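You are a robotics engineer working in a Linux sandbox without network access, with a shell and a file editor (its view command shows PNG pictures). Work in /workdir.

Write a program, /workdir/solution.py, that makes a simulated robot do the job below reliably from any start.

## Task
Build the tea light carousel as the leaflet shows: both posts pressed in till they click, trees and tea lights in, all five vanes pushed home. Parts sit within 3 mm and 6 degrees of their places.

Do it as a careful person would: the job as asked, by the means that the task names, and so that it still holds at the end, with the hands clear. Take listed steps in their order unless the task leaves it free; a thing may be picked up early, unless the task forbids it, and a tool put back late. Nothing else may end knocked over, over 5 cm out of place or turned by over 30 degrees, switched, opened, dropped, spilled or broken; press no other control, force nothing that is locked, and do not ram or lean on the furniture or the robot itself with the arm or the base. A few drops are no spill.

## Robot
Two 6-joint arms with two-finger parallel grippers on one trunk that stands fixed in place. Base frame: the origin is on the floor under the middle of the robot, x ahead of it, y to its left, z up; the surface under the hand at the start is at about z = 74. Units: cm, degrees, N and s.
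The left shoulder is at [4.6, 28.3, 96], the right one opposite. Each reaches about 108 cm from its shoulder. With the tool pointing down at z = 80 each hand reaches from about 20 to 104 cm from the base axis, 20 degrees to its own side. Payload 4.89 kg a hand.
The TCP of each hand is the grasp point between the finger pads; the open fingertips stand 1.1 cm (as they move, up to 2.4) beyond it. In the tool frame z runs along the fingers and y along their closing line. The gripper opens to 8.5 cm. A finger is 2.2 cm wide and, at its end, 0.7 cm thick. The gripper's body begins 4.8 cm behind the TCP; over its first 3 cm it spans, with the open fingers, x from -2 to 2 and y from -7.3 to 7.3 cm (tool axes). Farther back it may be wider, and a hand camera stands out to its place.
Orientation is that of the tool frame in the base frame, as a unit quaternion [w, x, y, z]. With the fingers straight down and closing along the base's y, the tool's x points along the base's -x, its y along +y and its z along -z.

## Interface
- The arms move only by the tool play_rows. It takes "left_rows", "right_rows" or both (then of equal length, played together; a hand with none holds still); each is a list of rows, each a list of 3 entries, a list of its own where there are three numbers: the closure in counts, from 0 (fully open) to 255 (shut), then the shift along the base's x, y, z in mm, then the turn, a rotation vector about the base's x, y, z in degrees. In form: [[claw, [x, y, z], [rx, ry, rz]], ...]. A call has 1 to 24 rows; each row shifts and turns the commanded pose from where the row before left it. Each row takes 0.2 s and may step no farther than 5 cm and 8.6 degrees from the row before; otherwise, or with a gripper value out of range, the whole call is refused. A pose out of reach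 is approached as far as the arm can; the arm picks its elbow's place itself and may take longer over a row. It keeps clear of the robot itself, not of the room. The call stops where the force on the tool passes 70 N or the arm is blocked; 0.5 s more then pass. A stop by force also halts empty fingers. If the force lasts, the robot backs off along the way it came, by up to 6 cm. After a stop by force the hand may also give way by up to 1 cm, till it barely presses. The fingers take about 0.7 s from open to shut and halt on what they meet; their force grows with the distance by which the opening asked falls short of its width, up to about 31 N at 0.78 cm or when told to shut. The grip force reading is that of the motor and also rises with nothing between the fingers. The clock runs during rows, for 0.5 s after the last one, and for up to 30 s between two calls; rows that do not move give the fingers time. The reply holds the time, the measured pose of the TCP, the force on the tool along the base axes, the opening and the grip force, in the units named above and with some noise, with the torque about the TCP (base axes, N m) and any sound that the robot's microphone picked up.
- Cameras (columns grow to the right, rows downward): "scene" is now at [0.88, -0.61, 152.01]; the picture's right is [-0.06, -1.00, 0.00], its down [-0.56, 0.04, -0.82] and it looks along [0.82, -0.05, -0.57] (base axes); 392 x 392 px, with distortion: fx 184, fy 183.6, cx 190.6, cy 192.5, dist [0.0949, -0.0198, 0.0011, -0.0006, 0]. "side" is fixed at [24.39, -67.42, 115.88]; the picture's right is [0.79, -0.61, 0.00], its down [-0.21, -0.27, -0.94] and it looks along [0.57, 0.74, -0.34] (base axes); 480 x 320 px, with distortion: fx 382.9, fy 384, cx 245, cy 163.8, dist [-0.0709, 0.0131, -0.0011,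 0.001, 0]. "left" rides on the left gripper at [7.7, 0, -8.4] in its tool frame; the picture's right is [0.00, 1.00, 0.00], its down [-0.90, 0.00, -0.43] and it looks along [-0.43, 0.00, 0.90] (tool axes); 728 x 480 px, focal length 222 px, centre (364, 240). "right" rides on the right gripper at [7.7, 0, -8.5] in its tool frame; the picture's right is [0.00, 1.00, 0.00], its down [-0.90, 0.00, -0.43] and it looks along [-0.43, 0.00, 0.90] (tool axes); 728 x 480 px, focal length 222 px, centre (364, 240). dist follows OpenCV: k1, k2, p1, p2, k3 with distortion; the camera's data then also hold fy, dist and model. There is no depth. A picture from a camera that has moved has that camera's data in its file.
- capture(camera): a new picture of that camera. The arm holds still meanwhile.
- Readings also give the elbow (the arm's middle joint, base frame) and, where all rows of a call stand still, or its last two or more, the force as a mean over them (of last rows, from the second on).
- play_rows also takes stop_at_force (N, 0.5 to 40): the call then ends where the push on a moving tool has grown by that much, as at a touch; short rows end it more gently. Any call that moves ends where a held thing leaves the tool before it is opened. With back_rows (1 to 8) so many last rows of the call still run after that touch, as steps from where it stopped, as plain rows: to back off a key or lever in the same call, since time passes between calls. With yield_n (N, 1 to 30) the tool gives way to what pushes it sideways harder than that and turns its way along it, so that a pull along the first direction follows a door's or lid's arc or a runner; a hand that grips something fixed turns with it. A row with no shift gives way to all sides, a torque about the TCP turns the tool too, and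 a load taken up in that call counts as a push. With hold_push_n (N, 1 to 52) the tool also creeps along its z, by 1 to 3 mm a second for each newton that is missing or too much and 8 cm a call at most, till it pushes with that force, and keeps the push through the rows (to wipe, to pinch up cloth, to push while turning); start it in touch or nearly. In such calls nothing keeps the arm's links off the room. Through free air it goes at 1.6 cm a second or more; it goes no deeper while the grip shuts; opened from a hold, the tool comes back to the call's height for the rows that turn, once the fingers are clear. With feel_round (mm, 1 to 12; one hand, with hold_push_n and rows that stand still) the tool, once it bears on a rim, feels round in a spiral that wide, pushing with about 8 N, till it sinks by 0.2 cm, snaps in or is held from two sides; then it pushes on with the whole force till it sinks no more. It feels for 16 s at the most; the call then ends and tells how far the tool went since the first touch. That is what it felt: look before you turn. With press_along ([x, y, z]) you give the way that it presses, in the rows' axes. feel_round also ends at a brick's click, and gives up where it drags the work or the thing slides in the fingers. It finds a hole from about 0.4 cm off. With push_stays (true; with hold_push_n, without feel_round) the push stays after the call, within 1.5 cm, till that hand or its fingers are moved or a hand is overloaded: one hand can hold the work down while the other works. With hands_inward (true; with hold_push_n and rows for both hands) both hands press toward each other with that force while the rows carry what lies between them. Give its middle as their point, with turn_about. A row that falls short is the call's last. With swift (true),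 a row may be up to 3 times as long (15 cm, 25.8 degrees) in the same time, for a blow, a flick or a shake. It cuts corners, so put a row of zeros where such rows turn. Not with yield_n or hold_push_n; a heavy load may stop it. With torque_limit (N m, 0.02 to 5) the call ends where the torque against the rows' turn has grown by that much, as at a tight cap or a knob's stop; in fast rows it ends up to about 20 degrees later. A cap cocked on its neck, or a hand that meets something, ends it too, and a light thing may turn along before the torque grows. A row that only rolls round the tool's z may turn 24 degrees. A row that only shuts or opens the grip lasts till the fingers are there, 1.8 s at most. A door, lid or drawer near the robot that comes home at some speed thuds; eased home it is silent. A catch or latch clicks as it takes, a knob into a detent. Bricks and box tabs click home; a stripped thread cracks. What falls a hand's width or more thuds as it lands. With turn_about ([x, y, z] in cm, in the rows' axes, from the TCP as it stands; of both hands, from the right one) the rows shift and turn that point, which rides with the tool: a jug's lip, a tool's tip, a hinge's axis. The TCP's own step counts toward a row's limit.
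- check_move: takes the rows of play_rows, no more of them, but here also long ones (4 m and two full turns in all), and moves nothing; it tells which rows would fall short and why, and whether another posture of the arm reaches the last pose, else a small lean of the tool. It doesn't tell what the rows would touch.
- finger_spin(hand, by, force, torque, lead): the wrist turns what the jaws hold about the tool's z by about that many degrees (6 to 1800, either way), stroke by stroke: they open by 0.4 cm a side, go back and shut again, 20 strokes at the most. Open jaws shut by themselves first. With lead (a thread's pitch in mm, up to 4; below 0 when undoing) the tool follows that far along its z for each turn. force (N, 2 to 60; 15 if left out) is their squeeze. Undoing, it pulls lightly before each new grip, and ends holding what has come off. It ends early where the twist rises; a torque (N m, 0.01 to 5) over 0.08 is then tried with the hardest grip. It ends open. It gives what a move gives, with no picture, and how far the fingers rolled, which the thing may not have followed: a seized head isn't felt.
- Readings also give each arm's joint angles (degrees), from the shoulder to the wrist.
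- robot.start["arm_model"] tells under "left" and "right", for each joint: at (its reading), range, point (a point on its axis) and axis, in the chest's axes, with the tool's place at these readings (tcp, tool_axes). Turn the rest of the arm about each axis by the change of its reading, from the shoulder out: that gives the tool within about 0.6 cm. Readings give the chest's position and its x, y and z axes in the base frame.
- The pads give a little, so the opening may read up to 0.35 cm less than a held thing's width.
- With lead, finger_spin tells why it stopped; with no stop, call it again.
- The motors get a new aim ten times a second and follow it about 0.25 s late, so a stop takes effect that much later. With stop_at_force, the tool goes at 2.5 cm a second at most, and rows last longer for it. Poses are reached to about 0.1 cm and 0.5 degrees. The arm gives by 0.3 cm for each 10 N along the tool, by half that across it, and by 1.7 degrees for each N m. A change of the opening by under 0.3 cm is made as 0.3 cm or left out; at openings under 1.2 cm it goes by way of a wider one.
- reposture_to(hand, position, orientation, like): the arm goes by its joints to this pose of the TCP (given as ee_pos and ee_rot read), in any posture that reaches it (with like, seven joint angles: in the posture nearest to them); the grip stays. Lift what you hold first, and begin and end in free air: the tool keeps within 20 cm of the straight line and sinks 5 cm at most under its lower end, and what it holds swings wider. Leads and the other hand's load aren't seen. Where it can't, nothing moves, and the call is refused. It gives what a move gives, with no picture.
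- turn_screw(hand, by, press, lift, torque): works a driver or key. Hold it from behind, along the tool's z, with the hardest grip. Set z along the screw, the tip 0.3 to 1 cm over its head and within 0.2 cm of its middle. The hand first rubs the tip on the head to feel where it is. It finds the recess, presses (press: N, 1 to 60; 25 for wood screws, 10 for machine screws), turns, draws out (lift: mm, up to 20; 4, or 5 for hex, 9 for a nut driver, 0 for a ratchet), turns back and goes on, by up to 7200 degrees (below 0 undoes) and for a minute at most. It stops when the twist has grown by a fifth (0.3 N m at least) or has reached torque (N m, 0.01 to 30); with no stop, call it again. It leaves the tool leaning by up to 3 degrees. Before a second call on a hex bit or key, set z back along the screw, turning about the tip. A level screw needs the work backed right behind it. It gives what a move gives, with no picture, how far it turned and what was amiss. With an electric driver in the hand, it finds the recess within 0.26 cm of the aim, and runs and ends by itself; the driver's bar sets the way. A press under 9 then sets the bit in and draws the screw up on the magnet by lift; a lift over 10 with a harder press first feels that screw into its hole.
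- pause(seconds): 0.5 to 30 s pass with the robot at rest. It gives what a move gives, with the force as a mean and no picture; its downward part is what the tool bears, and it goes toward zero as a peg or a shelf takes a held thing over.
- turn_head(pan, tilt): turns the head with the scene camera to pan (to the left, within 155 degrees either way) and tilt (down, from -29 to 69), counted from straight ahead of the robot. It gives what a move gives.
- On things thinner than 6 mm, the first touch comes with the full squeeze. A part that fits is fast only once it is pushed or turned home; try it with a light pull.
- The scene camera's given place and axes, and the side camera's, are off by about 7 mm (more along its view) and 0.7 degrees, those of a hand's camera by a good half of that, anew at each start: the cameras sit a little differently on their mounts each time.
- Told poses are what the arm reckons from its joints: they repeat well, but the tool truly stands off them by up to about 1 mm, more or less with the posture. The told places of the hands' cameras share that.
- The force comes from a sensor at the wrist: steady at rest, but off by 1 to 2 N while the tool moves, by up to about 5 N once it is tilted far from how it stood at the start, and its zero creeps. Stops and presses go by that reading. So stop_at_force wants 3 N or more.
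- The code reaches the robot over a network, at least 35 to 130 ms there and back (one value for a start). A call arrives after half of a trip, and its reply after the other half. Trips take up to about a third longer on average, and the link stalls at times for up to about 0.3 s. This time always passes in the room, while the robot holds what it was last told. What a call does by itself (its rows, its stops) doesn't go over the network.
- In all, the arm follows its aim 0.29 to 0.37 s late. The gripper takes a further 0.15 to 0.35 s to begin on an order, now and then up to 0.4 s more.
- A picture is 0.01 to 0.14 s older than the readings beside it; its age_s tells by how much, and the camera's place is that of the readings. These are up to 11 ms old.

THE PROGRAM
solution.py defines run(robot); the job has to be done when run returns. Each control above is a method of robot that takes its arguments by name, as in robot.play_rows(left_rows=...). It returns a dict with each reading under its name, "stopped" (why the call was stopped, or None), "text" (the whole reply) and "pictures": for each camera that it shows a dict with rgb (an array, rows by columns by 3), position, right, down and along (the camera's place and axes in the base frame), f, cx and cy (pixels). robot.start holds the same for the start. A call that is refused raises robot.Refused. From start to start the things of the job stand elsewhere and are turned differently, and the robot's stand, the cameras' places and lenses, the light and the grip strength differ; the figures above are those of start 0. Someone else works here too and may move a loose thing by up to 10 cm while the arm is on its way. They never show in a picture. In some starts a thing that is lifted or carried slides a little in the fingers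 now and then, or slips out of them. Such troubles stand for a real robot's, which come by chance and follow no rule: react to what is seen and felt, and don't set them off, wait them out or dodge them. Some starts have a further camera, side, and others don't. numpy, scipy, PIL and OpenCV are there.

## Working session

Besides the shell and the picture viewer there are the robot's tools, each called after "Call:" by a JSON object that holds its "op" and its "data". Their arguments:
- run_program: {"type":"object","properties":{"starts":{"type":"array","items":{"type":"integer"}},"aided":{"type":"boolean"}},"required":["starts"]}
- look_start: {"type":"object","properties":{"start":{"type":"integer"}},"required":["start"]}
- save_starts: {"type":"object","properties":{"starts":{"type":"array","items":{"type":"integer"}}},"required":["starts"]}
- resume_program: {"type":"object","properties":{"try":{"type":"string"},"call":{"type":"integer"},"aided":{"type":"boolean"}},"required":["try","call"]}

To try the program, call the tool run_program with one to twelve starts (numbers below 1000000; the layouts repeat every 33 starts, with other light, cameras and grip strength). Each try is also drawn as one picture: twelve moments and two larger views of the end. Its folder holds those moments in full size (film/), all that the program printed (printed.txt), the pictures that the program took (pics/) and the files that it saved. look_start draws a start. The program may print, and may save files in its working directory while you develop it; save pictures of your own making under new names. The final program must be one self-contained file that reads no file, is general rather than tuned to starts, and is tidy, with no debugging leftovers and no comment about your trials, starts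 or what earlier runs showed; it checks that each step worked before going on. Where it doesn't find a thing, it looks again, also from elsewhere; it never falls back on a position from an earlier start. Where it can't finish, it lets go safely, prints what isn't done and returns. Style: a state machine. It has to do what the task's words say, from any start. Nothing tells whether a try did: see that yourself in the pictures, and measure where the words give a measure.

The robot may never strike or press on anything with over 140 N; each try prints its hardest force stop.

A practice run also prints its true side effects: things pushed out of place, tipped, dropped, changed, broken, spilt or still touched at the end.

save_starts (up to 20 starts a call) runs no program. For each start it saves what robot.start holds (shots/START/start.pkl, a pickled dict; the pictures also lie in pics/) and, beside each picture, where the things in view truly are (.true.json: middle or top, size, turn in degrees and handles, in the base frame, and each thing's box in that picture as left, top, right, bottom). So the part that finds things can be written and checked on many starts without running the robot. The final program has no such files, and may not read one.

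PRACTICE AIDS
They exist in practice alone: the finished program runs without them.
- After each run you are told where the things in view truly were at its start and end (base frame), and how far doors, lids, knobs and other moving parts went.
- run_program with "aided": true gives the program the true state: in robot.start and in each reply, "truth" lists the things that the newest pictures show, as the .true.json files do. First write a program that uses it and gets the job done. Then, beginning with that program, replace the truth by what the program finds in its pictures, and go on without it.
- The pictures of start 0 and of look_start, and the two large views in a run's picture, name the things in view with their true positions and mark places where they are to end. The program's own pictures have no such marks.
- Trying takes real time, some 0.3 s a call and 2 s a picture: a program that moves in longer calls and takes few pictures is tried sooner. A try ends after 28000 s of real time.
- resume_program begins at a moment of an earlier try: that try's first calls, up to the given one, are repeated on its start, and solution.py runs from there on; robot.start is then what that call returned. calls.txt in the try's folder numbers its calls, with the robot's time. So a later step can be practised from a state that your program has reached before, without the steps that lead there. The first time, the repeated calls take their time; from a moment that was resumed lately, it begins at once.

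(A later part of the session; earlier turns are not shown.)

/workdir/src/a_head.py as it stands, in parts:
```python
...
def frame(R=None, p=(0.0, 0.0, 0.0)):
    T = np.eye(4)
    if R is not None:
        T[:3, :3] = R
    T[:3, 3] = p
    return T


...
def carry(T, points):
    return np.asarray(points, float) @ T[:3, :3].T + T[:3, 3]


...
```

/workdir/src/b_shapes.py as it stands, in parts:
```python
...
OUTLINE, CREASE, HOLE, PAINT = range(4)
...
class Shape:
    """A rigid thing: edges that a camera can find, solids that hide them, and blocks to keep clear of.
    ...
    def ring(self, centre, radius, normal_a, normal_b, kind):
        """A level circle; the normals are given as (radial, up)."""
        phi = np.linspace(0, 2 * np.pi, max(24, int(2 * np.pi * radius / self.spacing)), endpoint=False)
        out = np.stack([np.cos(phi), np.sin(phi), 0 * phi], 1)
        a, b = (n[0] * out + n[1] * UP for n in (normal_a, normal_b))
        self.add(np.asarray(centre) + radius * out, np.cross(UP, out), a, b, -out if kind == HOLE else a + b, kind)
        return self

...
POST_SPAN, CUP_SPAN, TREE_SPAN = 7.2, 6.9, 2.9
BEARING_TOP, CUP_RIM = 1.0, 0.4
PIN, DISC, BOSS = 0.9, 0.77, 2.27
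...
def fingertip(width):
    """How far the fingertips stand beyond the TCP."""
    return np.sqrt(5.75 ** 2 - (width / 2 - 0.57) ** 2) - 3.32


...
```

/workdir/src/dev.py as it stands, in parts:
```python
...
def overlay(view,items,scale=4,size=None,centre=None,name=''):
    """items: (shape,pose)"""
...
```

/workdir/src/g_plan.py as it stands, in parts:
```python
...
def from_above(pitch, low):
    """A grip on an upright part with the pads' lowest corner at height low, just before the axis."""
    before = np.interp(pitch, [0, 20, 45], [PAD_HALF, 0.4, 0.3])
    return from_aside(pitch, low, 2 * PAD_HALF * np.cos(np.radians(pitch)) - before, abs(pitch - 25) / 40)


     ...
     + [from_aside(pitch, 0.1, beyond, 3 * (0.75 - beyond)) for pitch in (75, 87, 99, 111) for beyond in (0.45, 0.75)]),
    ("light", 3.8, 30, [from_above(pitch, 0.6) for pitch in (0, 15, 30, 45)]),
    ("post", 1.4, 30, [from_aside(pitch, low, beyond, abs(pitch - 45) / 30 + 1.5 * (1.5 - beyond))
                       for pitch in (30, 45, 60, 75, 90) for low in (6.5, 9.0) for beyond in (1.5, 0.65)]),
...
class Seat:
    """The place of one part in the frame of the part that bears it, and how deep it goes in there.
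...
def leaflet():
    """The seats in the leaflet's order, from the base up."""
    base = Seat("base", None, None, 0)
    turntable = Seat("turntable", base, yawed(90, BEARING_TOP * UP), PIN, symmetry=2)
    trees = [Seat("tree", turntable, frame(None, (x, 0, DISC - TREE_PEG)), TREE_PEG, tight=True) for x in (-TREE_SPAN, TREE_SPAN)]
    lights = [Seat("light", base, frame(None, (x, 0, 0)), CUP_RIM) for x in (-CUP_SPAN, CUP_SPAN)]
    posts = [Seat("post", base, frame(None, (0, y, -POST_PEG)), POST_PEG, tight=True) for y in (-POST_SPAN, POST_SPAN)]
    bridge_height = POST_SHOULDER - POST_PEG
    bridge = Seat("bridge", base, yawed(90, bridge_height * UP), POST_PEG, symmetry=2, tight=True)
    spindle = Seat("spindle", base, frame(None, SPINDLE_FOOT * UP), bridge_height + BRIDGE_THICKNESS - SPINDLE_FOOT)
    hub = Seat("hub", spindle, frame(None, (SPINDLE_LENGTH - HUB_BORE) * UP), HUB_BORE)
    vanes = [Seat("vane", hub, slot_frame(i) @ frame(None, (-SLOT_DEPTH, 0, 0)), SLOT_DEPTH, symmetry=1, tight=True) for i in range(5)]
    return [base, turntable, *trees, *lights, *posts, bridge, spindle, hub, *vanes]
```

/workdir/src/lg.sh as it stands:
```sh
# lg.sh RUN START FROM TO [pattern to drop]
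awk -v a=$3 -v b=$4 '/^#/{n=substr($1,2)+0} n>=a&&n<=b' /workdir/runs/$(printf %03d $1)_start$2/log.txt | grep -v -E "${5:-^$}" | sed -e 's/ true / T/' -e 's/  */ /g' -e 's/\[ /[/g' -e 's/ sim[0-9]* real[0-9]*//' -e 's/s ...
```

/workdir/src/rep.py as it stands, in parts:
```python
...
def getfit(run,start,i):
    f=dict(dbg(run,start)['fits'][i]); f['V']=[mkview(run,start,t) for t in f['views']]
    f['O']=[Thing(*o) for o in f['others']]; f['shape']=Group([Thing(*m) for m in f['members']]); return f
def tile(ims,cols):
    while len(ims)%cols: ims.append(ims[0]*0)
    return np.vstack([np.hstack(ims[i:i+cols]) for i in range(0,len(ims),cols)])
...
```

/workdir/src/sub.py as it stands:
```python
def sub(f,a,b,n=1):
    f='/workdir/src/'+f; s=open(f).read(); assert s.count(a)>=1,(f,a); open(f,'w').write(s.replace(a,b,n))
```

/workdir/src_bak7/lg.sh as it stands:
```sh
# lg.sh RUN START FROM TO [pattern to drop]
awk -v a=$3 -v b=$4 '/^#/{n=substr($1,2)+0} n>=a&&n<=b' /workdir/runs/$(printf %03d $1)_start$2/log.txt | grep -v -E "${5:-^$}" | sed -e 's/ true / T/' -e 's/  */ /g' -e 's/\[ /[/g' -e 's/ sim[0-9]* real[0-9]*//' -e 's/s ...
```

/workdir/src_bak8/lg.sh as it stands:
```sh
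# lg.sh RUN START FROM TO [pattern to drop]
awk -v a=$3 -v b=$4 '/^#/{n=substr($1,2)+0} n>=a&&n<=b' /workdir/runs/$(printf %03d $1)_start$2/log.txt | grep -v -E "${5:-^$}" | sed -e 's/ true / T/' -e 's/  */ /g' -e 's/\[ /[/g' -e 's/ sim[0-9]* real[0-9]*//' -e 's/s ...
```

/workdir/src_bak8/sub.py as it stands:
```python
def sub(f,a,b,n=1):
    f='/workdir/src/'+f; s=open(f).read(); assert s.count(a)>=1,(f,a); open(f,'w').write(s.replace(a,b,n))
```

```bash
cd /workdir/src; bash lg.sh 51 28 140 190 '^$' 200; bash lg.sh 51 28 335 392 '^$' 200
```

```text
#141 RELEASE #144 CHECK  f58 best base v[146, 148] s0.85 [83.86 -0.04 76.24] t0.0 y-0 d[0.06 -0.01 -0.02] r0.1 T[83.9 0. 76.4] t0 y-90.0
 f59 best turntable+2 v[146, 148] s0.74 [83.83 -0.09 78.47] t0.3 y94 d[-0.03 -0.05 0.04] r0.7 T[83.9 -0.1 78.6] t0 y-85.0
 f60 fit tree v[146, 148] s0.75 [84.05 -2.99 80.43] t0.3 y94 d[-0. 0. -0.01] r0.6 T[84.1 -3. 80.5] t0 y-54.0
 f61 settle tree v[146, 148] s0.75 [84.05 -2.99 80.43] t0.4 y94 d[-0. 0. -0.01] r0.7 T[84.1 -3. 80.5] t0 y-54.0
#148 CHOOSE  plan right light [75.69 -39.22 74.82] -> [76.96 -0.03 76.74] cost 1.5 pitch 15
#149 AIM  f62 best base v[151, 153] s0.86 [83.86 0.01 76.28] t0.0 y-0 d[-0. 0.05 0.05] r0.1 
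#153 FIND  f63 settle light v[155, 158] s0.74 [75.56 -39.03 75.11] t7.0 y0 d[-0.14 0.2 0.29] r7.0 T[75.7 -39.2 74.8] t0 y64.0
 f64 fit light v[155, 158] s0.77 [75.6 -39.07 74.98] t0.0 y0 d[0.1 -0.17 -0.14] r0.0 T[75.7 -39.2 74.8] t0 y64.0
#158 PICK  f65 fit light v[160] s0.82 [75.66 -39.33 74.82] t3.0 y0 d[0.06 -0.26 -0.16] r3.0 T[75.7 -39.2 74.8] t0 y64.0
 f66 fit light v[155, 158, 160] s0.79 [75.61 -39.07 74.95] t1.6 y0 d[0.01 0. -0.03] r1.6 T[75.7 -39.2 74.8] t0 y64.0
 f67 fit light v[164] s0.56 [75.54 -39.03 77.45] t1.9 y0 d[0.02 -0.15 0.1 ] r0.0 T[75.6 -39.2 77.3] t0 y64.0
 SLIP 0.36 1.5 [75.55 -39.2 77.5 ] t3.2 T[75.6 -39.2 77.3] t0 y64.0
#164 TRANSPORT #165 ALIGN  f68 fit light v[167] s0.76 [76.77 0.14 79.22] t0.4 y72 d[0.01 0.01 -0.01] r0.0 T[76.8 0.1 79. ] t3 y136.0
 f69 best base v[167] s0.85 [83.85 0.02 76.28] t0.1 y-0 d[-0.01 0.01 0. ] r0.1 
 target [76.42 0.16 80.06] way [-0. 0. 1.]
#167 INSERT  #168 r 5 [76.45, 0.18, 80.42] [1.09, -0.27, 2.26] w 3.76 
 #169 r 3 [76.46, 0.18, 80.33] [1.59, -0.4, 3.43] w 3.76 
 #170 r 3 [76.47, 0.15, 80.23] [1.68, -0.48, 3.63] w 3.76 
 #171 r 5 [76.46, 0.16, 81.14] [0.17, 0.35, -0.63] w 3.76 
 !!! MISS light
#171 ALIGN  f70 fit light v[173] s0.42 [76.82 0.12 79.2 ] t0.0 y72 d[0.1 -0.01 0.07] r0.2 T[76.7 0.1 78.9] t6 y136.0
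 SLIP 0.02 6.3 [76.73 0.14 79.11] t6.2 T[76.7 0.1 78.9] t6 y136.0
 f71 best base v[173] s0.85 [83.85 0.05 76.28] t0.0 y-0 d[-0.01 0.04 0. ] r0.1 
 target [76.23 0.23 80.02] way [-0. 0. 1.]
#173 INSERT  #174 r 6 [76.36, 0.23, 80.28] [0.45, -0.6, -0.18] w 3.76 
 #175 r 3 [76.38, 0.22, 80.25] [1.07, -1.13, 1.5] w 3.76 
 #176 r 5 [76.44, 0.22, 81.15] [0.44, 0.26, -0.71] w 3.76 
 !!! MISS light
#176 ALIGN  f72 fit light v[178] s0.84 [76.79 0.13 79.13] t0.1 y72 d[0. 0. 0.] r0.0 T[76.8 0.1 79. ] t0 y136.0
 f73 best base v[178] s0.85 [83.8 0.02 76.28] t0.1 y-0 d[-0.06 0.02 -0. ] r0.1 
 target [76.18 0.22 80.02] way [0. 0. 1.]
#178 INSERT  #179 r 5 [76.11, 0.28, 80.35] [0.49, -0.43, 1.17] w 3.76 
 #180 r 3 [76.1, 0.28, 80.35] [0.64, -0.63, 2.68] w 3.76 
 #181 r 5 [76.03, 0.26, 81.16] [0.43, -0.01, -0.59] w 3.76 
 !!! MISS light
#181 ALIGN  f74 fit light v[183] s0.83 [76.73 0.15 79.15] t0.1 y72 d[0.01 -0. 0. ] r0.1 T[76.7 0.1 79. ] t1 y136.0
 f75 best base v[183] s0.86 [83.82 0.04 76.28] t0.1 y-0 d[-0.04 0.03 -0. ] r0.0 
 target [76.18 0.24 80.02] way [0. 0. 1.]
#183 INSERT  #184 r 5 [76.47, 0.14, 80.25] [0.14, -0.08, -0.23] w 3.76 
 #185 r 3 [76.44, 0.13, 80.15] [0.14, 0.09, -0.23] w 3.76 
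 #186 r 3 [76.45, 0.14, 80.06] [0.14, 0.18, -0.28] w 3.76 
 #187 r 3 [76.45, 0.15, 80.03] [0.38, 0.19, 1.32] w 3.76 
 #188 r 5 [76.41, 0.18, 80.94] [0.39, -0.13, -0.75] w 3.76 
 !!! MISS light
#188 ALIGN  f76 fit light v[190] s0.83 [76.76 0.17 79.14] t0.1 y72 d[0.01 -0. 0. ] r0.1 T[76.7 0.1 79. ] t1 y136.0
 f77 best base v[190] s0.86 [83.82 0.03 76.28] t0.1 y-0 d[-0.04 0.03 -0. ] r0.0 
 target [76.18 0.23 80.02] way [0. 0. 1.]
#190 INSERT  #191 r 5 [76.31, 0.26, 80.32] [0.46, -0.34, 0.58] w 3.76 
 #192 r 3 [76.31, 0.26, 80.31] [0.59, -0.55, 2.35] w 3.76 
 #193 r 5 [76.27, 0.26, 81.1] [-0.31, -0.4, -0.75] w 3.76 
 !!! MISS light
#335 FIND  f127 settle light v[337, 340] s0.89 [71.68 -17.63 75.9 ] t2.6 y0 d[-0.02 -0.07 -0.01] r2.6 T[71.7 -17.6 75.7] t0 y175.0
 f128 fit light v[337, 340] s0.87 [71.66 -17.63 75.9 ] t0.0 y0 d[-0.07 -0. -0. ] r0.0 T[71.7 -17.6 75.7] t0 y175.0
#340 PICK  f129 fit light v[342] s0.88 [71.53 -17.61 76. ] t1.6 y0 d[-0.13 0.03 0.1 ] r1.6 T[71.7 -17.6 75.7] t0 y175.0
 f130 fit light v[337, 340, 342] s0.88 [71.67 -17.63 75.91] t2.2 y0 d[0.01 0. 0.01] r2.2 T[71.7 -17.6 75.7] t0 y175.0
 f131 fit light v[347] s0.76 [71.67 -17.78 78.54] t1.9 y-0 d[0.05 -0.01 0.08] r0.2 T[71.7 -17.8 78.3] t0 y175.0
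#347 TRANSPORT #348 ALIGN  f132 fit light v[350] s0.62 [76.82 -0.13 79.15] t0.2 y12 d[0.04 -0.01 0.03] r0.4 T[76.9 -0.1 79. ] t2 y-173.0
 SLIP 0.02 3.7 [76.83 -0.12 79.21] t3.5 T[76.9 -0.1 79. ] t2 y-173.0
 f133 best base v[350] s0.69 [83.83 -0.06 76.22] t0.0 y-0 d[-0.01 0.01 -0. ] r0.3 
 target [76.17 -0.01 80.04] way [-0. 0. 1.]
#350 INSERT  #351 l 5 [76.19, -0.03, 80.32] [-1.19, -2.48, -0.24] w 3.76 
 #352 l 3 [76.18, -0.02, 80.2] [-1.24, -2.74, -0.19] w 3.76 
 #353 l 3 [76.21, -0.01, 80.08] [-1.1, -2.7, -0.43] w 3.76 
 #354 l 3 [76.19, -0.02, 79.97] [-1.24, -2.94, -0.19] w 3.76 
 #355 l 3 [76.19, -0.03, 79.94] [-0.98, -2.79, 1.47] w 3.76 
 #356 l 5 [76.26, -0.03, 80.95] [-1.05, -2.79, -0.86] w 3.76 
 !!! MISS light
#356 ALIGN  f134 fit light v[358] s0.77 [76.82 -0.1 79.19] t0.2 y12 d[0. 0. -0.] r0.1 T[76.9 -0.1 78.9] t2 y-173.0
 f135 best base v[358] s0.75 [83.82 -0.07 76.22] t0.1 y-0 d[-0.01 -0.01 -0. ] r0.0 
 target [76.17 -0.06 80.05] way [0. 0. 1.]
#358 INSERT  #359 l 5 [76.29, -0.04, 80.36] [-1.41, -2.68, -0.18] w 3.76 
 #360 l 3 [76.29, -0.04, 80.24] [-1.66, -2.51, -0.24] w 3.76 
 #361 l 3 [76.29, -0.05, 80.14] [-1.8, -2.36, -0.02] w 3.76 
 #362 l 3 [76.33, -0.04, 80.09] [-3.64, -1.42, 0.65] w 3.76 
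 #363 l 3 [76.3, -0.01, 79.96] [-1.45, -2.45, 0.56] w 3.76 
 #364 l 3 [76.3, -0.01, 79.96] [-0.95, -2.61, 2.58] w 3.76 
 #365 l 5 [76.34, -0.04, 80.9] [-1.38, -2.8, -0.56] w 3.76 
 !!! MISS light
#365 ALIGN  f136 fit light v[367] s0.78 [76.92 -0.17 79.11] t0.2 y12 d[0. 0. -0.] r0.1 T[77. -0.2 78.9] t2 y-173.0
 f137 best base v[367] s0.72 [83.81 -0.06 76.22] t0.0 y-0 d[-0.03 0. -0. ] r0.0 
 target [76.15 -0.05 80.05] way [0. 0. 1.]
#367 INSERT  #368 l 5 [76.04, 0.02, 80.41] [-0.36, -2.81, 1.77] w 3.76 
 #369 l 3 [76.05, 0.0, 80.31] [0.75, -2.86, 2.49] w 3.76 
 #370 l 3 [76.1, -0.01, 80.26] [0.84, -2.87, 3.27] w 3.76 
 #371 l 5 [76.02, -0.01, 81.08] [-1.32, -2.56, -0.28] w 3.76 
 !!! MISS light
#371 ALIGN  f138 fit light v[373] s0.47 [76.85 -0.11 79.3 ] t0.5 y12 d[0.07 0. 0.11] r0.1 T[76.8 -0.1 79. ] t6 y-173.0
 SLIP 0.05 6.9 [76.74 -0.11 79.22] t7.3 T[76.8 -0.1 79. ] t6 y-173.0
 f139 best base v[373] s0.73 [83.81 -0.08 76.22] t0.0 y-0 d[-0.02 -0.02 -0. ] r0.0 
 target [75.99 -0.07 79.92] way [0. 0. 1.]
#373 INSERT  #374 l 6 [76.28, -0.09, 80.26] [-1.68, -3.31, 1.38] w 3.76 
 #375 l 3 [76.21, -0.06, 80.14] [-2.77, -3.19, 2.49] w 3.76 
 #376 l 3 [76.21, -0.01, 80.04] [-3.89, -2.79, 3.08] w 3.76 
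 #377 l 5 [76.28, -0.13, 80.95] [-1.28, -3.28, -0.69] w 3.76 
 !!! MISS light
#377 ALIGN  f140 fit light v[379] s0.30 [76.81 -0.15 79.2 ] t0.1 y12 d[0.02 -0. 0.04] r0.1 T[76.9 -0.1 78.9] t11 y-174.0
 SLIP 0.08 7.3 [76.85 -0.16 79.11] t7.2 T[76.9 -0.1 78.9] t11 y-174.0
 f141 best base v[379] s0.74 [83.81 -0.06 76.22] t0.0 y-0 d[-0.02 0. -0. ] r0.0 
 target [76.16 -0.04 80.08] way [0. 0. 1.]
#379 INSERT  #380 l 6 [76.28, 0.08, 80.32] [-1.1, -2.59, -0.33] w 3.76 
 #381 l 3 [76.29, 0.11, 80.23] [-1.14, -2.73, -0.11] w 3.76 
 #382 l 3 [76.29, 0.08, 80.12] [-1.36, -2.85, -0.05] w 3.76 
 #383 l 3 [76.3, 0.07, 80.02] [-1.7, -2.87, -0.11] w 3.76 
 #384 l 3 [76.29, 0.09, 79.96] [-1.66, -2.83, 0.78] w 3.76 
 #385 l 3 [76.29, 0.09, 79.96] [-1.38, -2.73, 2.26] w 3.76 
#385 RELEASE #388 CHECK  f142 best base v[390, 392] s0.85 [83.82 -0.04 76.22] t0.0 y-0 d[0. 0.02 -0. ] r0.1 
 f143 fit light v[390, 392] s0.70 [76.96 -0.06 77.82] t0.0 y-0 d[0.04 -0.03 0. ] r0.0 T[77. 0. 77.7] t0 y-175.0
 f144 settle light v[390, 392] s0.77 [76.89 0.1 77.93] t6.6 y0 d[-0.03 0.13 0.11] r6.7 T[77. 0. 77.7] t0 y-175.0
#392 CHOOSE  plan left post [90.29 18.91 81.67] -> [83.82 7.16 75.51] cost 0.0 pitch 45
#392 AIM  f145 best base v[394, 397] s0.85 [83.77 -0.04 76.25] t0.1 y-0 d[-0.05 -0. 0.03] r0.2 T[83.9 0. 76.4] t0 y-90.0
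```

```bash
cd /workdir/src; cat > t_l1.py <<'E'
from rep import *
ims=[]
for i in (68,74,132,134):
    f=getfit(51,28,i); g=getfit(51,28,i+1); v=f['V'][0]
    T=f['pose']@f['members'][0][1]
    print(i,'tool',v.tool[:3,3],'z',v.tool[:3,2],'y',v.tool[:3,1],'light bottom',T[:3,3],'base',g['pose'][:3,3],'tip',carry(v.tool,[(1.1,0,fingertip(3.76)),(-1.1,0,fingertip(3.76))])[:,2])
    print([ (t['name'],t['centre'],t.get('size')) for t in f['truth'] if 'light' in t['name'] or 'base' in t['name']])
    ims.append(overlay(v,[(f['shape'],f['pose']),(g['shape'],g['pose'])],scale=2.2,size=(600,480),name=str(i)))
cv2.imwrite('/workdir/v/o.png',tile(ims,2))
E
python3 t_l1.py; grep -n "def overlay" -A22 dev.py
```

```text
68 tool [76.25591438  0.25387674 81.00701591] z [ 0.27083203 -0.06342473 -0.96053491] y [ 0.21196813  0.97726497 -0.00476298] light bottom [76.76661422  0.13969665 78.11788038] base [83.85067655  0.02214566 76.78338885] tip [78.51223226 79.12409335]
[('beeswax tea light', [71.7, -17.6, 75.7], [3.8, 3.7, 1.6]), ('beeswax tea light', [76.8, 0.1, 79.0], [3.8, 3.7, 1.6])]
74 tool [75.99559603  0.31612095 80.88307868] z [ 0.37991962 -0.08556963 -0.92105316] y [ 0.21150362  0.97737073 -0.00355992] light bottom [76.72995619  0.14894042 78.04956114] base [83.82035748  0.04131565 76.78205147] tip [78.35583336 79.2125587 ]
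[('beeswax tea light', [71.7, -17.6, 75.7], [3.8, 3.7, 1.6]), ('beeswax tea light', [76.7, 0.1, 79.0], [3.8, 3.7, 1.6])]
132 tool [76.18698236 -0.10973448 81.07166239] z [ 0.50535476 -0.00647554 -0.86288738] y [ 0.00612693  0.99997356 -0.00391603] light bottom [76.81938768 -0.13099466 78.0526432 ] base [83.82504742 -0.05993524 76.7223117 ] tip [78.54940788 79.66124626]
[('beeswax tea light', [76.9, -0.1, 79.0], [3.8, 3.7, 1.6]), ('beeswax tea light', [90.7, -0.1, 77.7], [3.8, 3.7, 1.6])]
134 tool [76.0658946  -0.09199649 81.00855635] z [ 0.55839569 -0.0041994  -0.82956411] y [ 0.00739618  0.99997264 -0.00008352] light bottom [76.82204308 -0.10022498 78.08626442] base [83.82415472 -0.07359664 76.72284825] tip [78.50390498 79.73241022]
[('beeswax tea light', [76.9, -0.1, 78.9], [3.8, 3.7, 1.6]), ('beeswax tea light', [90.7, -0.1, 77.7], [3.8, 3.7, 1.6])]
8:def overlay(view,items,scale=4,size=None,centre=None,name=''):
9-    """items: (shape,pose)"""
10-    P=[];K=[];W=[]
11-    for sh,T in items:
12-        p,_,_,k=sh.seen_from(carry(inverse(T),view.pose[:3,3])); P.append(view.project(carry(T,p)));K.append(k);W.append(carry(T,p))
13-    P=np.vstack(P);K=np.hstack(K)
14-    ok=(P[:,0]>0)&(P[:,0]<728)&(P[:,1]>0)&(P[:,1]<480)
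15-    if not ok.any(): ok[:]=True
16-    lo,hi=P[ok].min(0)-10,P[ok].max(0)+10
17-    c=(lo+hi)/2 if centre is None else np.array(centre)
18-    if size is None: size=(int((hi-lo)[0]*scale),int((hi-lo)[1]*scale))
19-    elif scale is None: scale=min(size[0]/(hi-lo)[0],size[1]/(hi-lo)[1])
20-    M=np.array([[scale,0,size[0]/2-scale*c[0]],[0,scale,size[1]/2-scale*c[1]]])
21-    im=cv2.warpAffine(np.ascontiguousarray(view.rgb[:,:,::-1].astype(np.uint8)),M,size,flags=cv2.INTER_CUBIC)
22-    vis=view.shows(np.vstack(W))
23-    for p,k,o in zip(P@M[:,:2].T+M[:,2],K,vis):
24-        if np.abs(p).max()<1e4: cv2.circle(im,(int(p[0]*16),int(p[1]*16)),14,[(255,0,255),(0,255,0),(0,255,255),(255,255,0)][k] if o else (128,128,128),-1,cv2.LINE_AA,4)
25-    cv2.putText(im,name,(3,14),0,0.5,(0,255,255),1)
26-    return im
27-def nudge(T,x): return frame(turn(x[3:6])@T[:3,:3],T[:3,3]+x[:3])
28-def shapefit(make,x0,views,sigmas=(4,3,2,1.5,1,0.7,0.7),prior=None,setup=None,verbose=True):
29-    """make(x)->list of (shape,pose); generic numeric fit by closest-edge distance"""
30-    x=np.array(x0,float); prior=np.ones(len(x)) if prior is None else np.array(prior,float)
```

View /workdir/v/o.png

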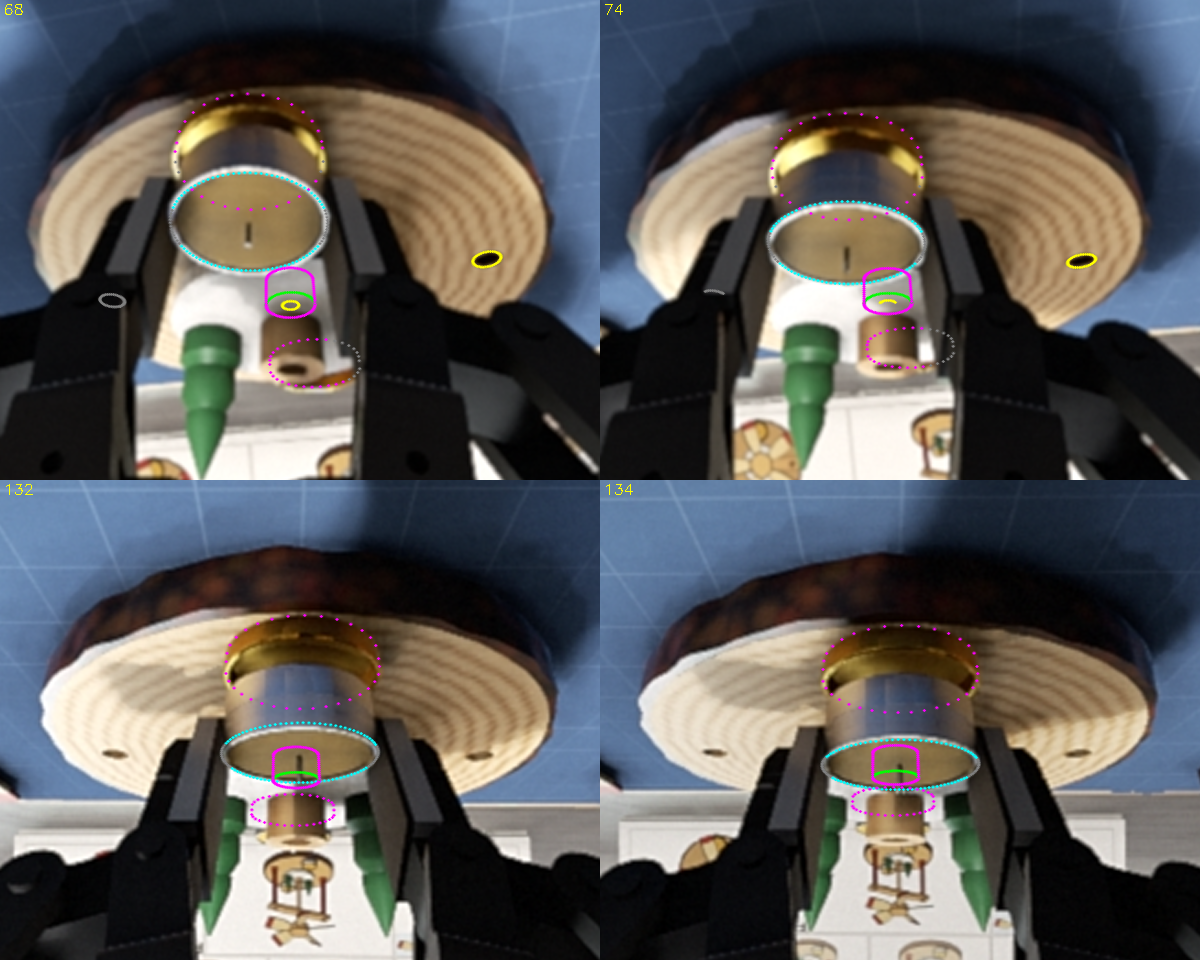

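```bash
cd /workdir/src; cat > t_l2.py <<'E'
from rep import *
ims=[]
for run,start,i in ((51,28,62),(51,28,58),(51,28,145)):
    f=getfit(run,start,i)
    for v in f['V']:
      for sign in (-1,):
        T=f['pose']
        sh=Shape(0.25).ring((sign*CUP_SPAN,0,0.6),2.09,(0,1),(0,1),PAINT).ring((sign*CUP_SPAN,0,0.0),2.09,(0,1),(0,1),HOLE)
        ims.append(overlay(v,[(sh,T)],scale=None,size=(420,380),name=str(i)))
cv2.imwrite('/workdir/v/o.png',tile(ims,3))
E
python3 t_l2.py; python3 t_ins.py 47 15 light | cut -c1-150 | head -28; python3 t_ins.py 48 21 light | cut -c1-150 | head -24
```

```text
PLAN right
  #171 s0.83 e[-0.06 -0.01  0.28] t0.6/4 |  | depth 0.24 off z0.00 s0.04 [-0.01  0.04  0.  ] F[0.5 0.  2.1] -> RELEASE
PLAN right
  #202 s0.81 e[-0.1  -0.06  0.34] t0.3/2 | s0.74 e[-0.03  0.01 -0.13] t0.1/0 | depth -0.19 off z0.00 s0.04 [0.08 0.04 0.  ] F[-1.   0.1  1.2] -> ALIGN
  #207 s0.82 e[-0.01 -0.06  0.28] t0.5/3 | s0.79 e[-0.08 -0.03 -0.13] t0.1/0 | depth -0.10 off z0.00 s0.02 [0.17 0.02 0.  ] F[-0.7 -0.4  1.4] -> ALIGN
  #213 s0.82 e[-0.01 -0.03  0.25] t0.8/3 | s0.77 e[-0.04  0.01 -0.13] t0.2/0 | depth -0.26 off z0.00 s0.01 [-0.05  0.01  0.  ] F[1.1 0.1 1.5] -> ALIGN
  #218 s0.84 e[0.12 0.01 0.21] t0.5/2 | s0.74 e[-0.05  0.01 -0.13] t0.1/0 | depth -0.22 off z0.00 s0.11 [0.11 0.11 0.  ] F[ 1.  -0.4  1.6] -> ALIGN
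  #224 s0.86 e[0.26 0.04 0.18] t0.5/2 | s0.80 e[-0.07 -0.01 -0.13] t0.1/0 | depth -0.22 off z0.00 s-0.12 [ 0.17 -0.12  0.  ] F[0.  0.1 1. ] -> ALIGN
  #230 s0.85 e[0.29 0.08 0.07] t0.9/2 | s0.75 e[-0.03  0.02 -0.13] t0.1/0 | depth -0.18 off z0.00 s0.07 [-0.06  0.07  0.  ] F[0.2 0.5 1.5] -> ALIGN
  #235 s0.85 e[0.33 0.05 0.1 ] t0.4/1 | s0.77 e[-0.05  0.01 -0.13] t0.1/0 | depth -0.21 off z0.00 s-0.12 [ 0.02 -0.12  0.  ] F[-0.1  0.   0.8] -> ALIG
  #241 s0.86 e[0.38 0.03 0.1 ] t0.4/1 | s0.75 e[-0.03  0.   -0.13] t0.2/0 | depth -0.13 off z0.00 s0.17 [0.26 0.17 0.  ] F[ 0.9 -0.3  1.7] -> ALIGN
  #247 s0.87 e[0.39 0.04 0.07] t0.8/1 | s0.83 e[-0.07 -0.04 -0.13] t0.1/0 | depth -0.18 off z0.00 s-0.06 [ 0.26 -0.06  0.  ] F[0.1 0.  2. ] -> ALIGN
  #252 s0.87 e[0.41 0.05 0.16] t0.4/1 | s0.78 e[-0.03  0.   -0.13] t0.1/0 | depth -0.19 off z0.00 s0.07 [-0.19  0.07  0.  ] F[0.5 0.3 2.2] -> ALIGN
  #258 s0.87 e[0.37 0.07 0.13] t0.5/1 | s0.74 e[-0.02  0.   -0.13] t0.1/0 | depth -0.17 off z0.00 s-0.09 [-0.16 -0.09  0.  ] F[0.1 0.  0.8] -> ALIGN
  #264 s0.87 e[0.41 0.03 0.13] t0.1/1 | s0.76 e[-0.04  0.01 -0.13] t0.1/0 | depth -0.16 off z0.00 s0.05 [0.23 0.05 0.  ] F[0.2 0.2 1.5] -> ALIGN
  #270 s0.87 e[0.45 0.03 0.1 ] t0.1/0 | s0.79 e[-0.05  0.   -0.13] t0.1/0 | depth -0.16 off z0.00 s-0.06 [-0.24 -0.06  0.  ] F[0.2 0.4 0.2] -> ALIGN
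  #276 s0.87 e[0.34 0.03 0.1 ] t0.6/1 | s0.76 e[-0.08  0.02 -0.13] t0.1/0 | depth -0.16 off z0.00 s0.22 [0.02 0.22 0.  ] F[0.2 0.2 0.4] -> ALIGN
  #282 s0.87 e[0.43 0.03 0.1 ] t0.3/1 | s0.79 e[-0.07 -0.01 -0.13] t0.1/0 | depth -0.14 off z0.00 s-0.23 [ 0.08 -0.23  0.  ] F[-0.2 -0.2  1.6] -> ALIG
  #288 s0.87 e[0.45 0.02 0.13] t0.1/0 | s0.78 e[-0.03 -0.01 -0.13] t0.1/0 | depth -0.15 off z0.00 s0.31 [0.13 0.31 0.  ] F[-0.1 -0.2  2.2] -> ALIGN
  #294 s0.88 e[0.48 0.02 0.06] t0.4/0 | s0.81 e[-0.07 -0.04 -0.13] t0.1/0 | depth -0.17 off z0.00 s-0.19 [ 0.21 -0.19  0.  ] F[-0.3 -0.   0.4] -> ALIG
  #300 s0.88 e[0.48 0.02 0.14] t0.1/0 | s0.77 e[-0.03  0.   -0.13] t0.1/0 | depth -0.15 off z0.00 s0.20 [-0.12  0.2   0.  ] F[-0.2  0.3  0.7] -> ALIGN
  #306 s0.88 e[0.45 0.08 0.08] t0.6/1 | s0.80 e[-0.08  0.01 -0.13] t0.1/0 | depth -0.17 off z0.00 s-0.22 [ 0.02 -0.22  0.  ] F[ 0.5 -1.   1.7] -> ALIG
  #312 s0.87 e[0.45 0.08 0.12] t0.0/0 | s0.76 e[-0.02  0.02 -0.13] t0.1/0 | depth -0.14 off z0.00 s0.17 [0.32 0.17 0.  ] F[ 0.3 -0.3  1.3] -> ALIGN
  #317 s0.87 e[0.42 0.06 0.14] t0.5/0 | s0.76 e[-0.04  0.   -0.13] t0.2/0 | depth -0.13 off z0.00 s-0.02 [ 0.38 -0.02  0.  ] F[1.1 0.6 1.4] -> ALIGN
  #323 s0.86 e[0.4  0.11 0.12] t0.5/1 | s0.78 e[-0.04  0.02 -0.13] t0.1/0 | depth -0.14 off z0.00 s0.02 [-0.33  0.02  0.  ] F[0.3 0.5 0.1] -> ALIGN
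  #329 s0.87 e[0.47 0.06 0.14] t0.2/0 | s0.75 e[-0.01 -0.01 -0.13] t0.2/0 | depth -0.15 off z0.00 s-0.19 [-0.23 -0.19  0.  ] F[0.6 0.1 1.9] -> RECOVER
  #336 s0.86 e[ 0.38 -0.02  0.14] t0.4/0 |  | depth 0.10 off z0.00 s0.01 [0.08 0.01 0.  ] F[-0.6  0.3  1.8] -> RELEASE
PLAN right
PLAN left
  #173 s0.78 e[-0.02  0.1   0.29] t1.2/1 | s0.87 e[ 0.01  0.03 -0.09] t0.0/0 | depth -0.22 off z0.00 s-0.03 [ 0.11 -0.03  0.  ] F[-0.6 -0.2  1.3] -> A
  #178 s0.78 e[-0.01  0.07  0.3 ] t0.3/2 | s0.87 e[ 0.02  0.   -0.08] t0.0/0 | depth -0.30 off z0.00 s0.05 [0.32 0.05 0.  ] F[0.  0.1 1.8] -> ALIGN
  #183 s0.78 e[0.02 0.03 0.29] t0.2/2 | s0.85 e[ 0.01  0.02 -0.09] t0.0/0 | depth 0.18 off z0.00 s0.03 [0.02 0.03 0.  ] F[-0.2 -0.5  2.2] -> RELEASE
PLAN right
  #214 s0.81 e[0.16 0.02 0.31] t1.9/0 |  | depth 0.08 off z0.00 s0.05 [0.03 0.05 0.  ] F[ 0.  -0.6  1.7] -> ALIGN
  #222 s0.81 e[ 0.19 -0.01  0.29] t0.4/2 |  | depth 0.07 off z0.00 s0.00 [0.17 0.   0.  ] F[ 0.1 -0.1  1.8] -> ALIGN
  #230 s0.81 e[0.25 0.01 0.27] t0.3/2 |  | depth -0.28 off z0.00 s0.04 [-0.02  0.04  0.  ] F[ 1.2 -0.1  1.6] -> ALIGN
  #235 s0.81 e[0.24 0.02 0.37] t0.2/2 |  | depth -0.02 off z0.00 s-0.01 [ 0.26 -0.01  0.  ] F[-3.  -0.5  1.4] -> ALIGN
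  #242 s0.81 e[ 0.29 -0.04  0.34] t0.1/2 |  | depth 0.06 off z0.00 s0.11 [0.14 0.11 0.  ] F[ 0.4 -0.1  1.8] -> ALIGN
  #250 s0.81 e[ 0.34 -0.03  0.3 ] t0.1/2 |  | depth 0.09 off z0.00 s-0.10 [ 0.12 -0.1   0.  ] F[ 0.2 -0.2  1.9] -> ALIGN
  #258 s0.82 e[ 0.34 -0.08  0.32] t0.2/2 |  | depth -0.28 off z0.00 s-0.03 [-0.25 -0.03  0.  ] F[ 0.6 -0.1  2.2] -> ALIGN
  #263 s0.82 e[ 0.37 -0.02  0.32] t1.1/0 |  | depth -0.28 off z0.00 s0.07 [0.   0.07 0.  ] F[ 0.4 -0.3  2.5] -> ALIGN
  #268 s0.82 e[ 0.37 -0.03  0.33] t1.2/0 |  | depth -0.32 off z0.00 s-0.06 [ 0.04 -0.06  0.  ] F[0. 0. 0.] -> ALIGN
  #273 s0.78 e[0.38 0.03 0.27] t0.7/1 |  | depth -0.18 off z0.00 s0.11 [0.25 0.11 0.  ] F[ 0.8 -0.6  1.7] -> ALIGN
  #278 s0.75 e[0.39 0.02 0.32] t0.2/1 |  | depth -0.21 off z0.00 s-0.12 [ 0.26 -0.12  0.  ] F[0.8 0.4 1.4] -> ALIGN
  #283 s0.77 e[ 0.4  -0.01  0.28] t0.2/1 |  | depth -0.31 off z0.00 s0.10 [-0.16  0.1   0.  ] F[0. 0. 0.] -> ALIGN
  #288 s0.76 e[0.41 0.01 0.29] t0.2/1 |  | depth -0.28 off z0.00 s-0.16 [-0.19 -0.16  0.  ] F[0. 0. 0.] -> ALIGN
  #293 s0.76 e[ 0.43 -0.05  0.26] t0.3/1 |  | depth 0.09 off z0.00 s-0.01 [ 0.44 -0.01  0.  ] F[ 0.1 -0.2  2. ] -> ALIGN
  #301 s0.76 e[ 0.5  -0.08  0.29] t0.2/1 |  | depth -0.29 off z0.00 s-0.04 [-0.34 -0.04  0.  ] F[0. 0. 0.] -> ALIGN
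  #306 s0.76 e[ 0.52 -0.03  0.3 ] t0.4/1 |  | depth 0.12 off z0.00 s0.11 [0.37 0.11 0.  ] F[0.  0.1 2. ] -> RELEASE
```

View /workdir/v/o.png

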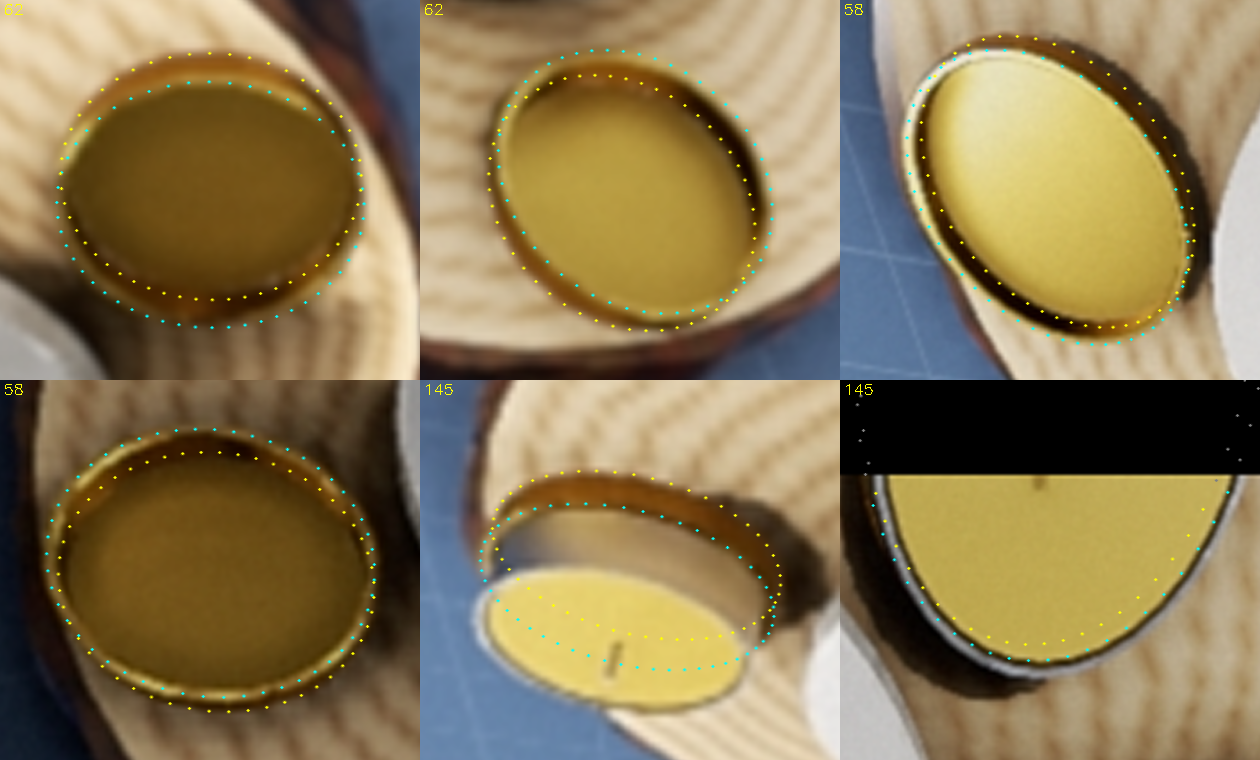

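```bash
cd /workdir/src; python3 - <<'E'
from sub import sub
sub('b_shapes.py','BEARING_TOP, CUP_RIM = 1.0, 0.4','BEARING_TOP, CUP_FLOOR, CUP_RIM = 1.0, 0.15, 0.4')
sub('g_plan.py','Seat("light", base, frame(None, (x, 0, 0)), CUP_RIM)','Seat("light", base, frame(None, (x, 0, CUP_FLOOR)), CUP_RIM)')
sub('g_plan.py','from_above(pitch, 0.6) for pitch in (0, 15, 30, 45)]),\n    ("post"','from_above(pitch, 0.7) for pitch in (0, 15, 30, 45)]),\n    ("post"')
E
grep -n "^#[0-9]* \(INSPECT\|GAUGE\|PUSH_HOME\)" /workdir/runs/051_start28/log.txt | head; cat /workdir/runs/051_start28/printed.txt | cut -c1-200 | tail -12
```

```text
957:#877 INSPECT sim1519 real3792
997:#918 INSPECT sim1599 real3950
miss light; miss light; miss light; miss light; miss light; miss light; miss light; miss light; miss light; miss light; miss light; miss light; miss light; miss light; miss light; miss light; miss lig
miss light; miss light; miss light; miss light; miss spindle; miss vane; miss vane; miss vane; miss vane; miss vane; miss vane; IDENTIFY: not found: vane
IDENTIFY: not found: hub, vane
FIND: the hub is not where it was
AIM: the spindle is not where it was
CHOOSE: no hub was found
too long
calls 1050 sim 1920 real 4630
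```

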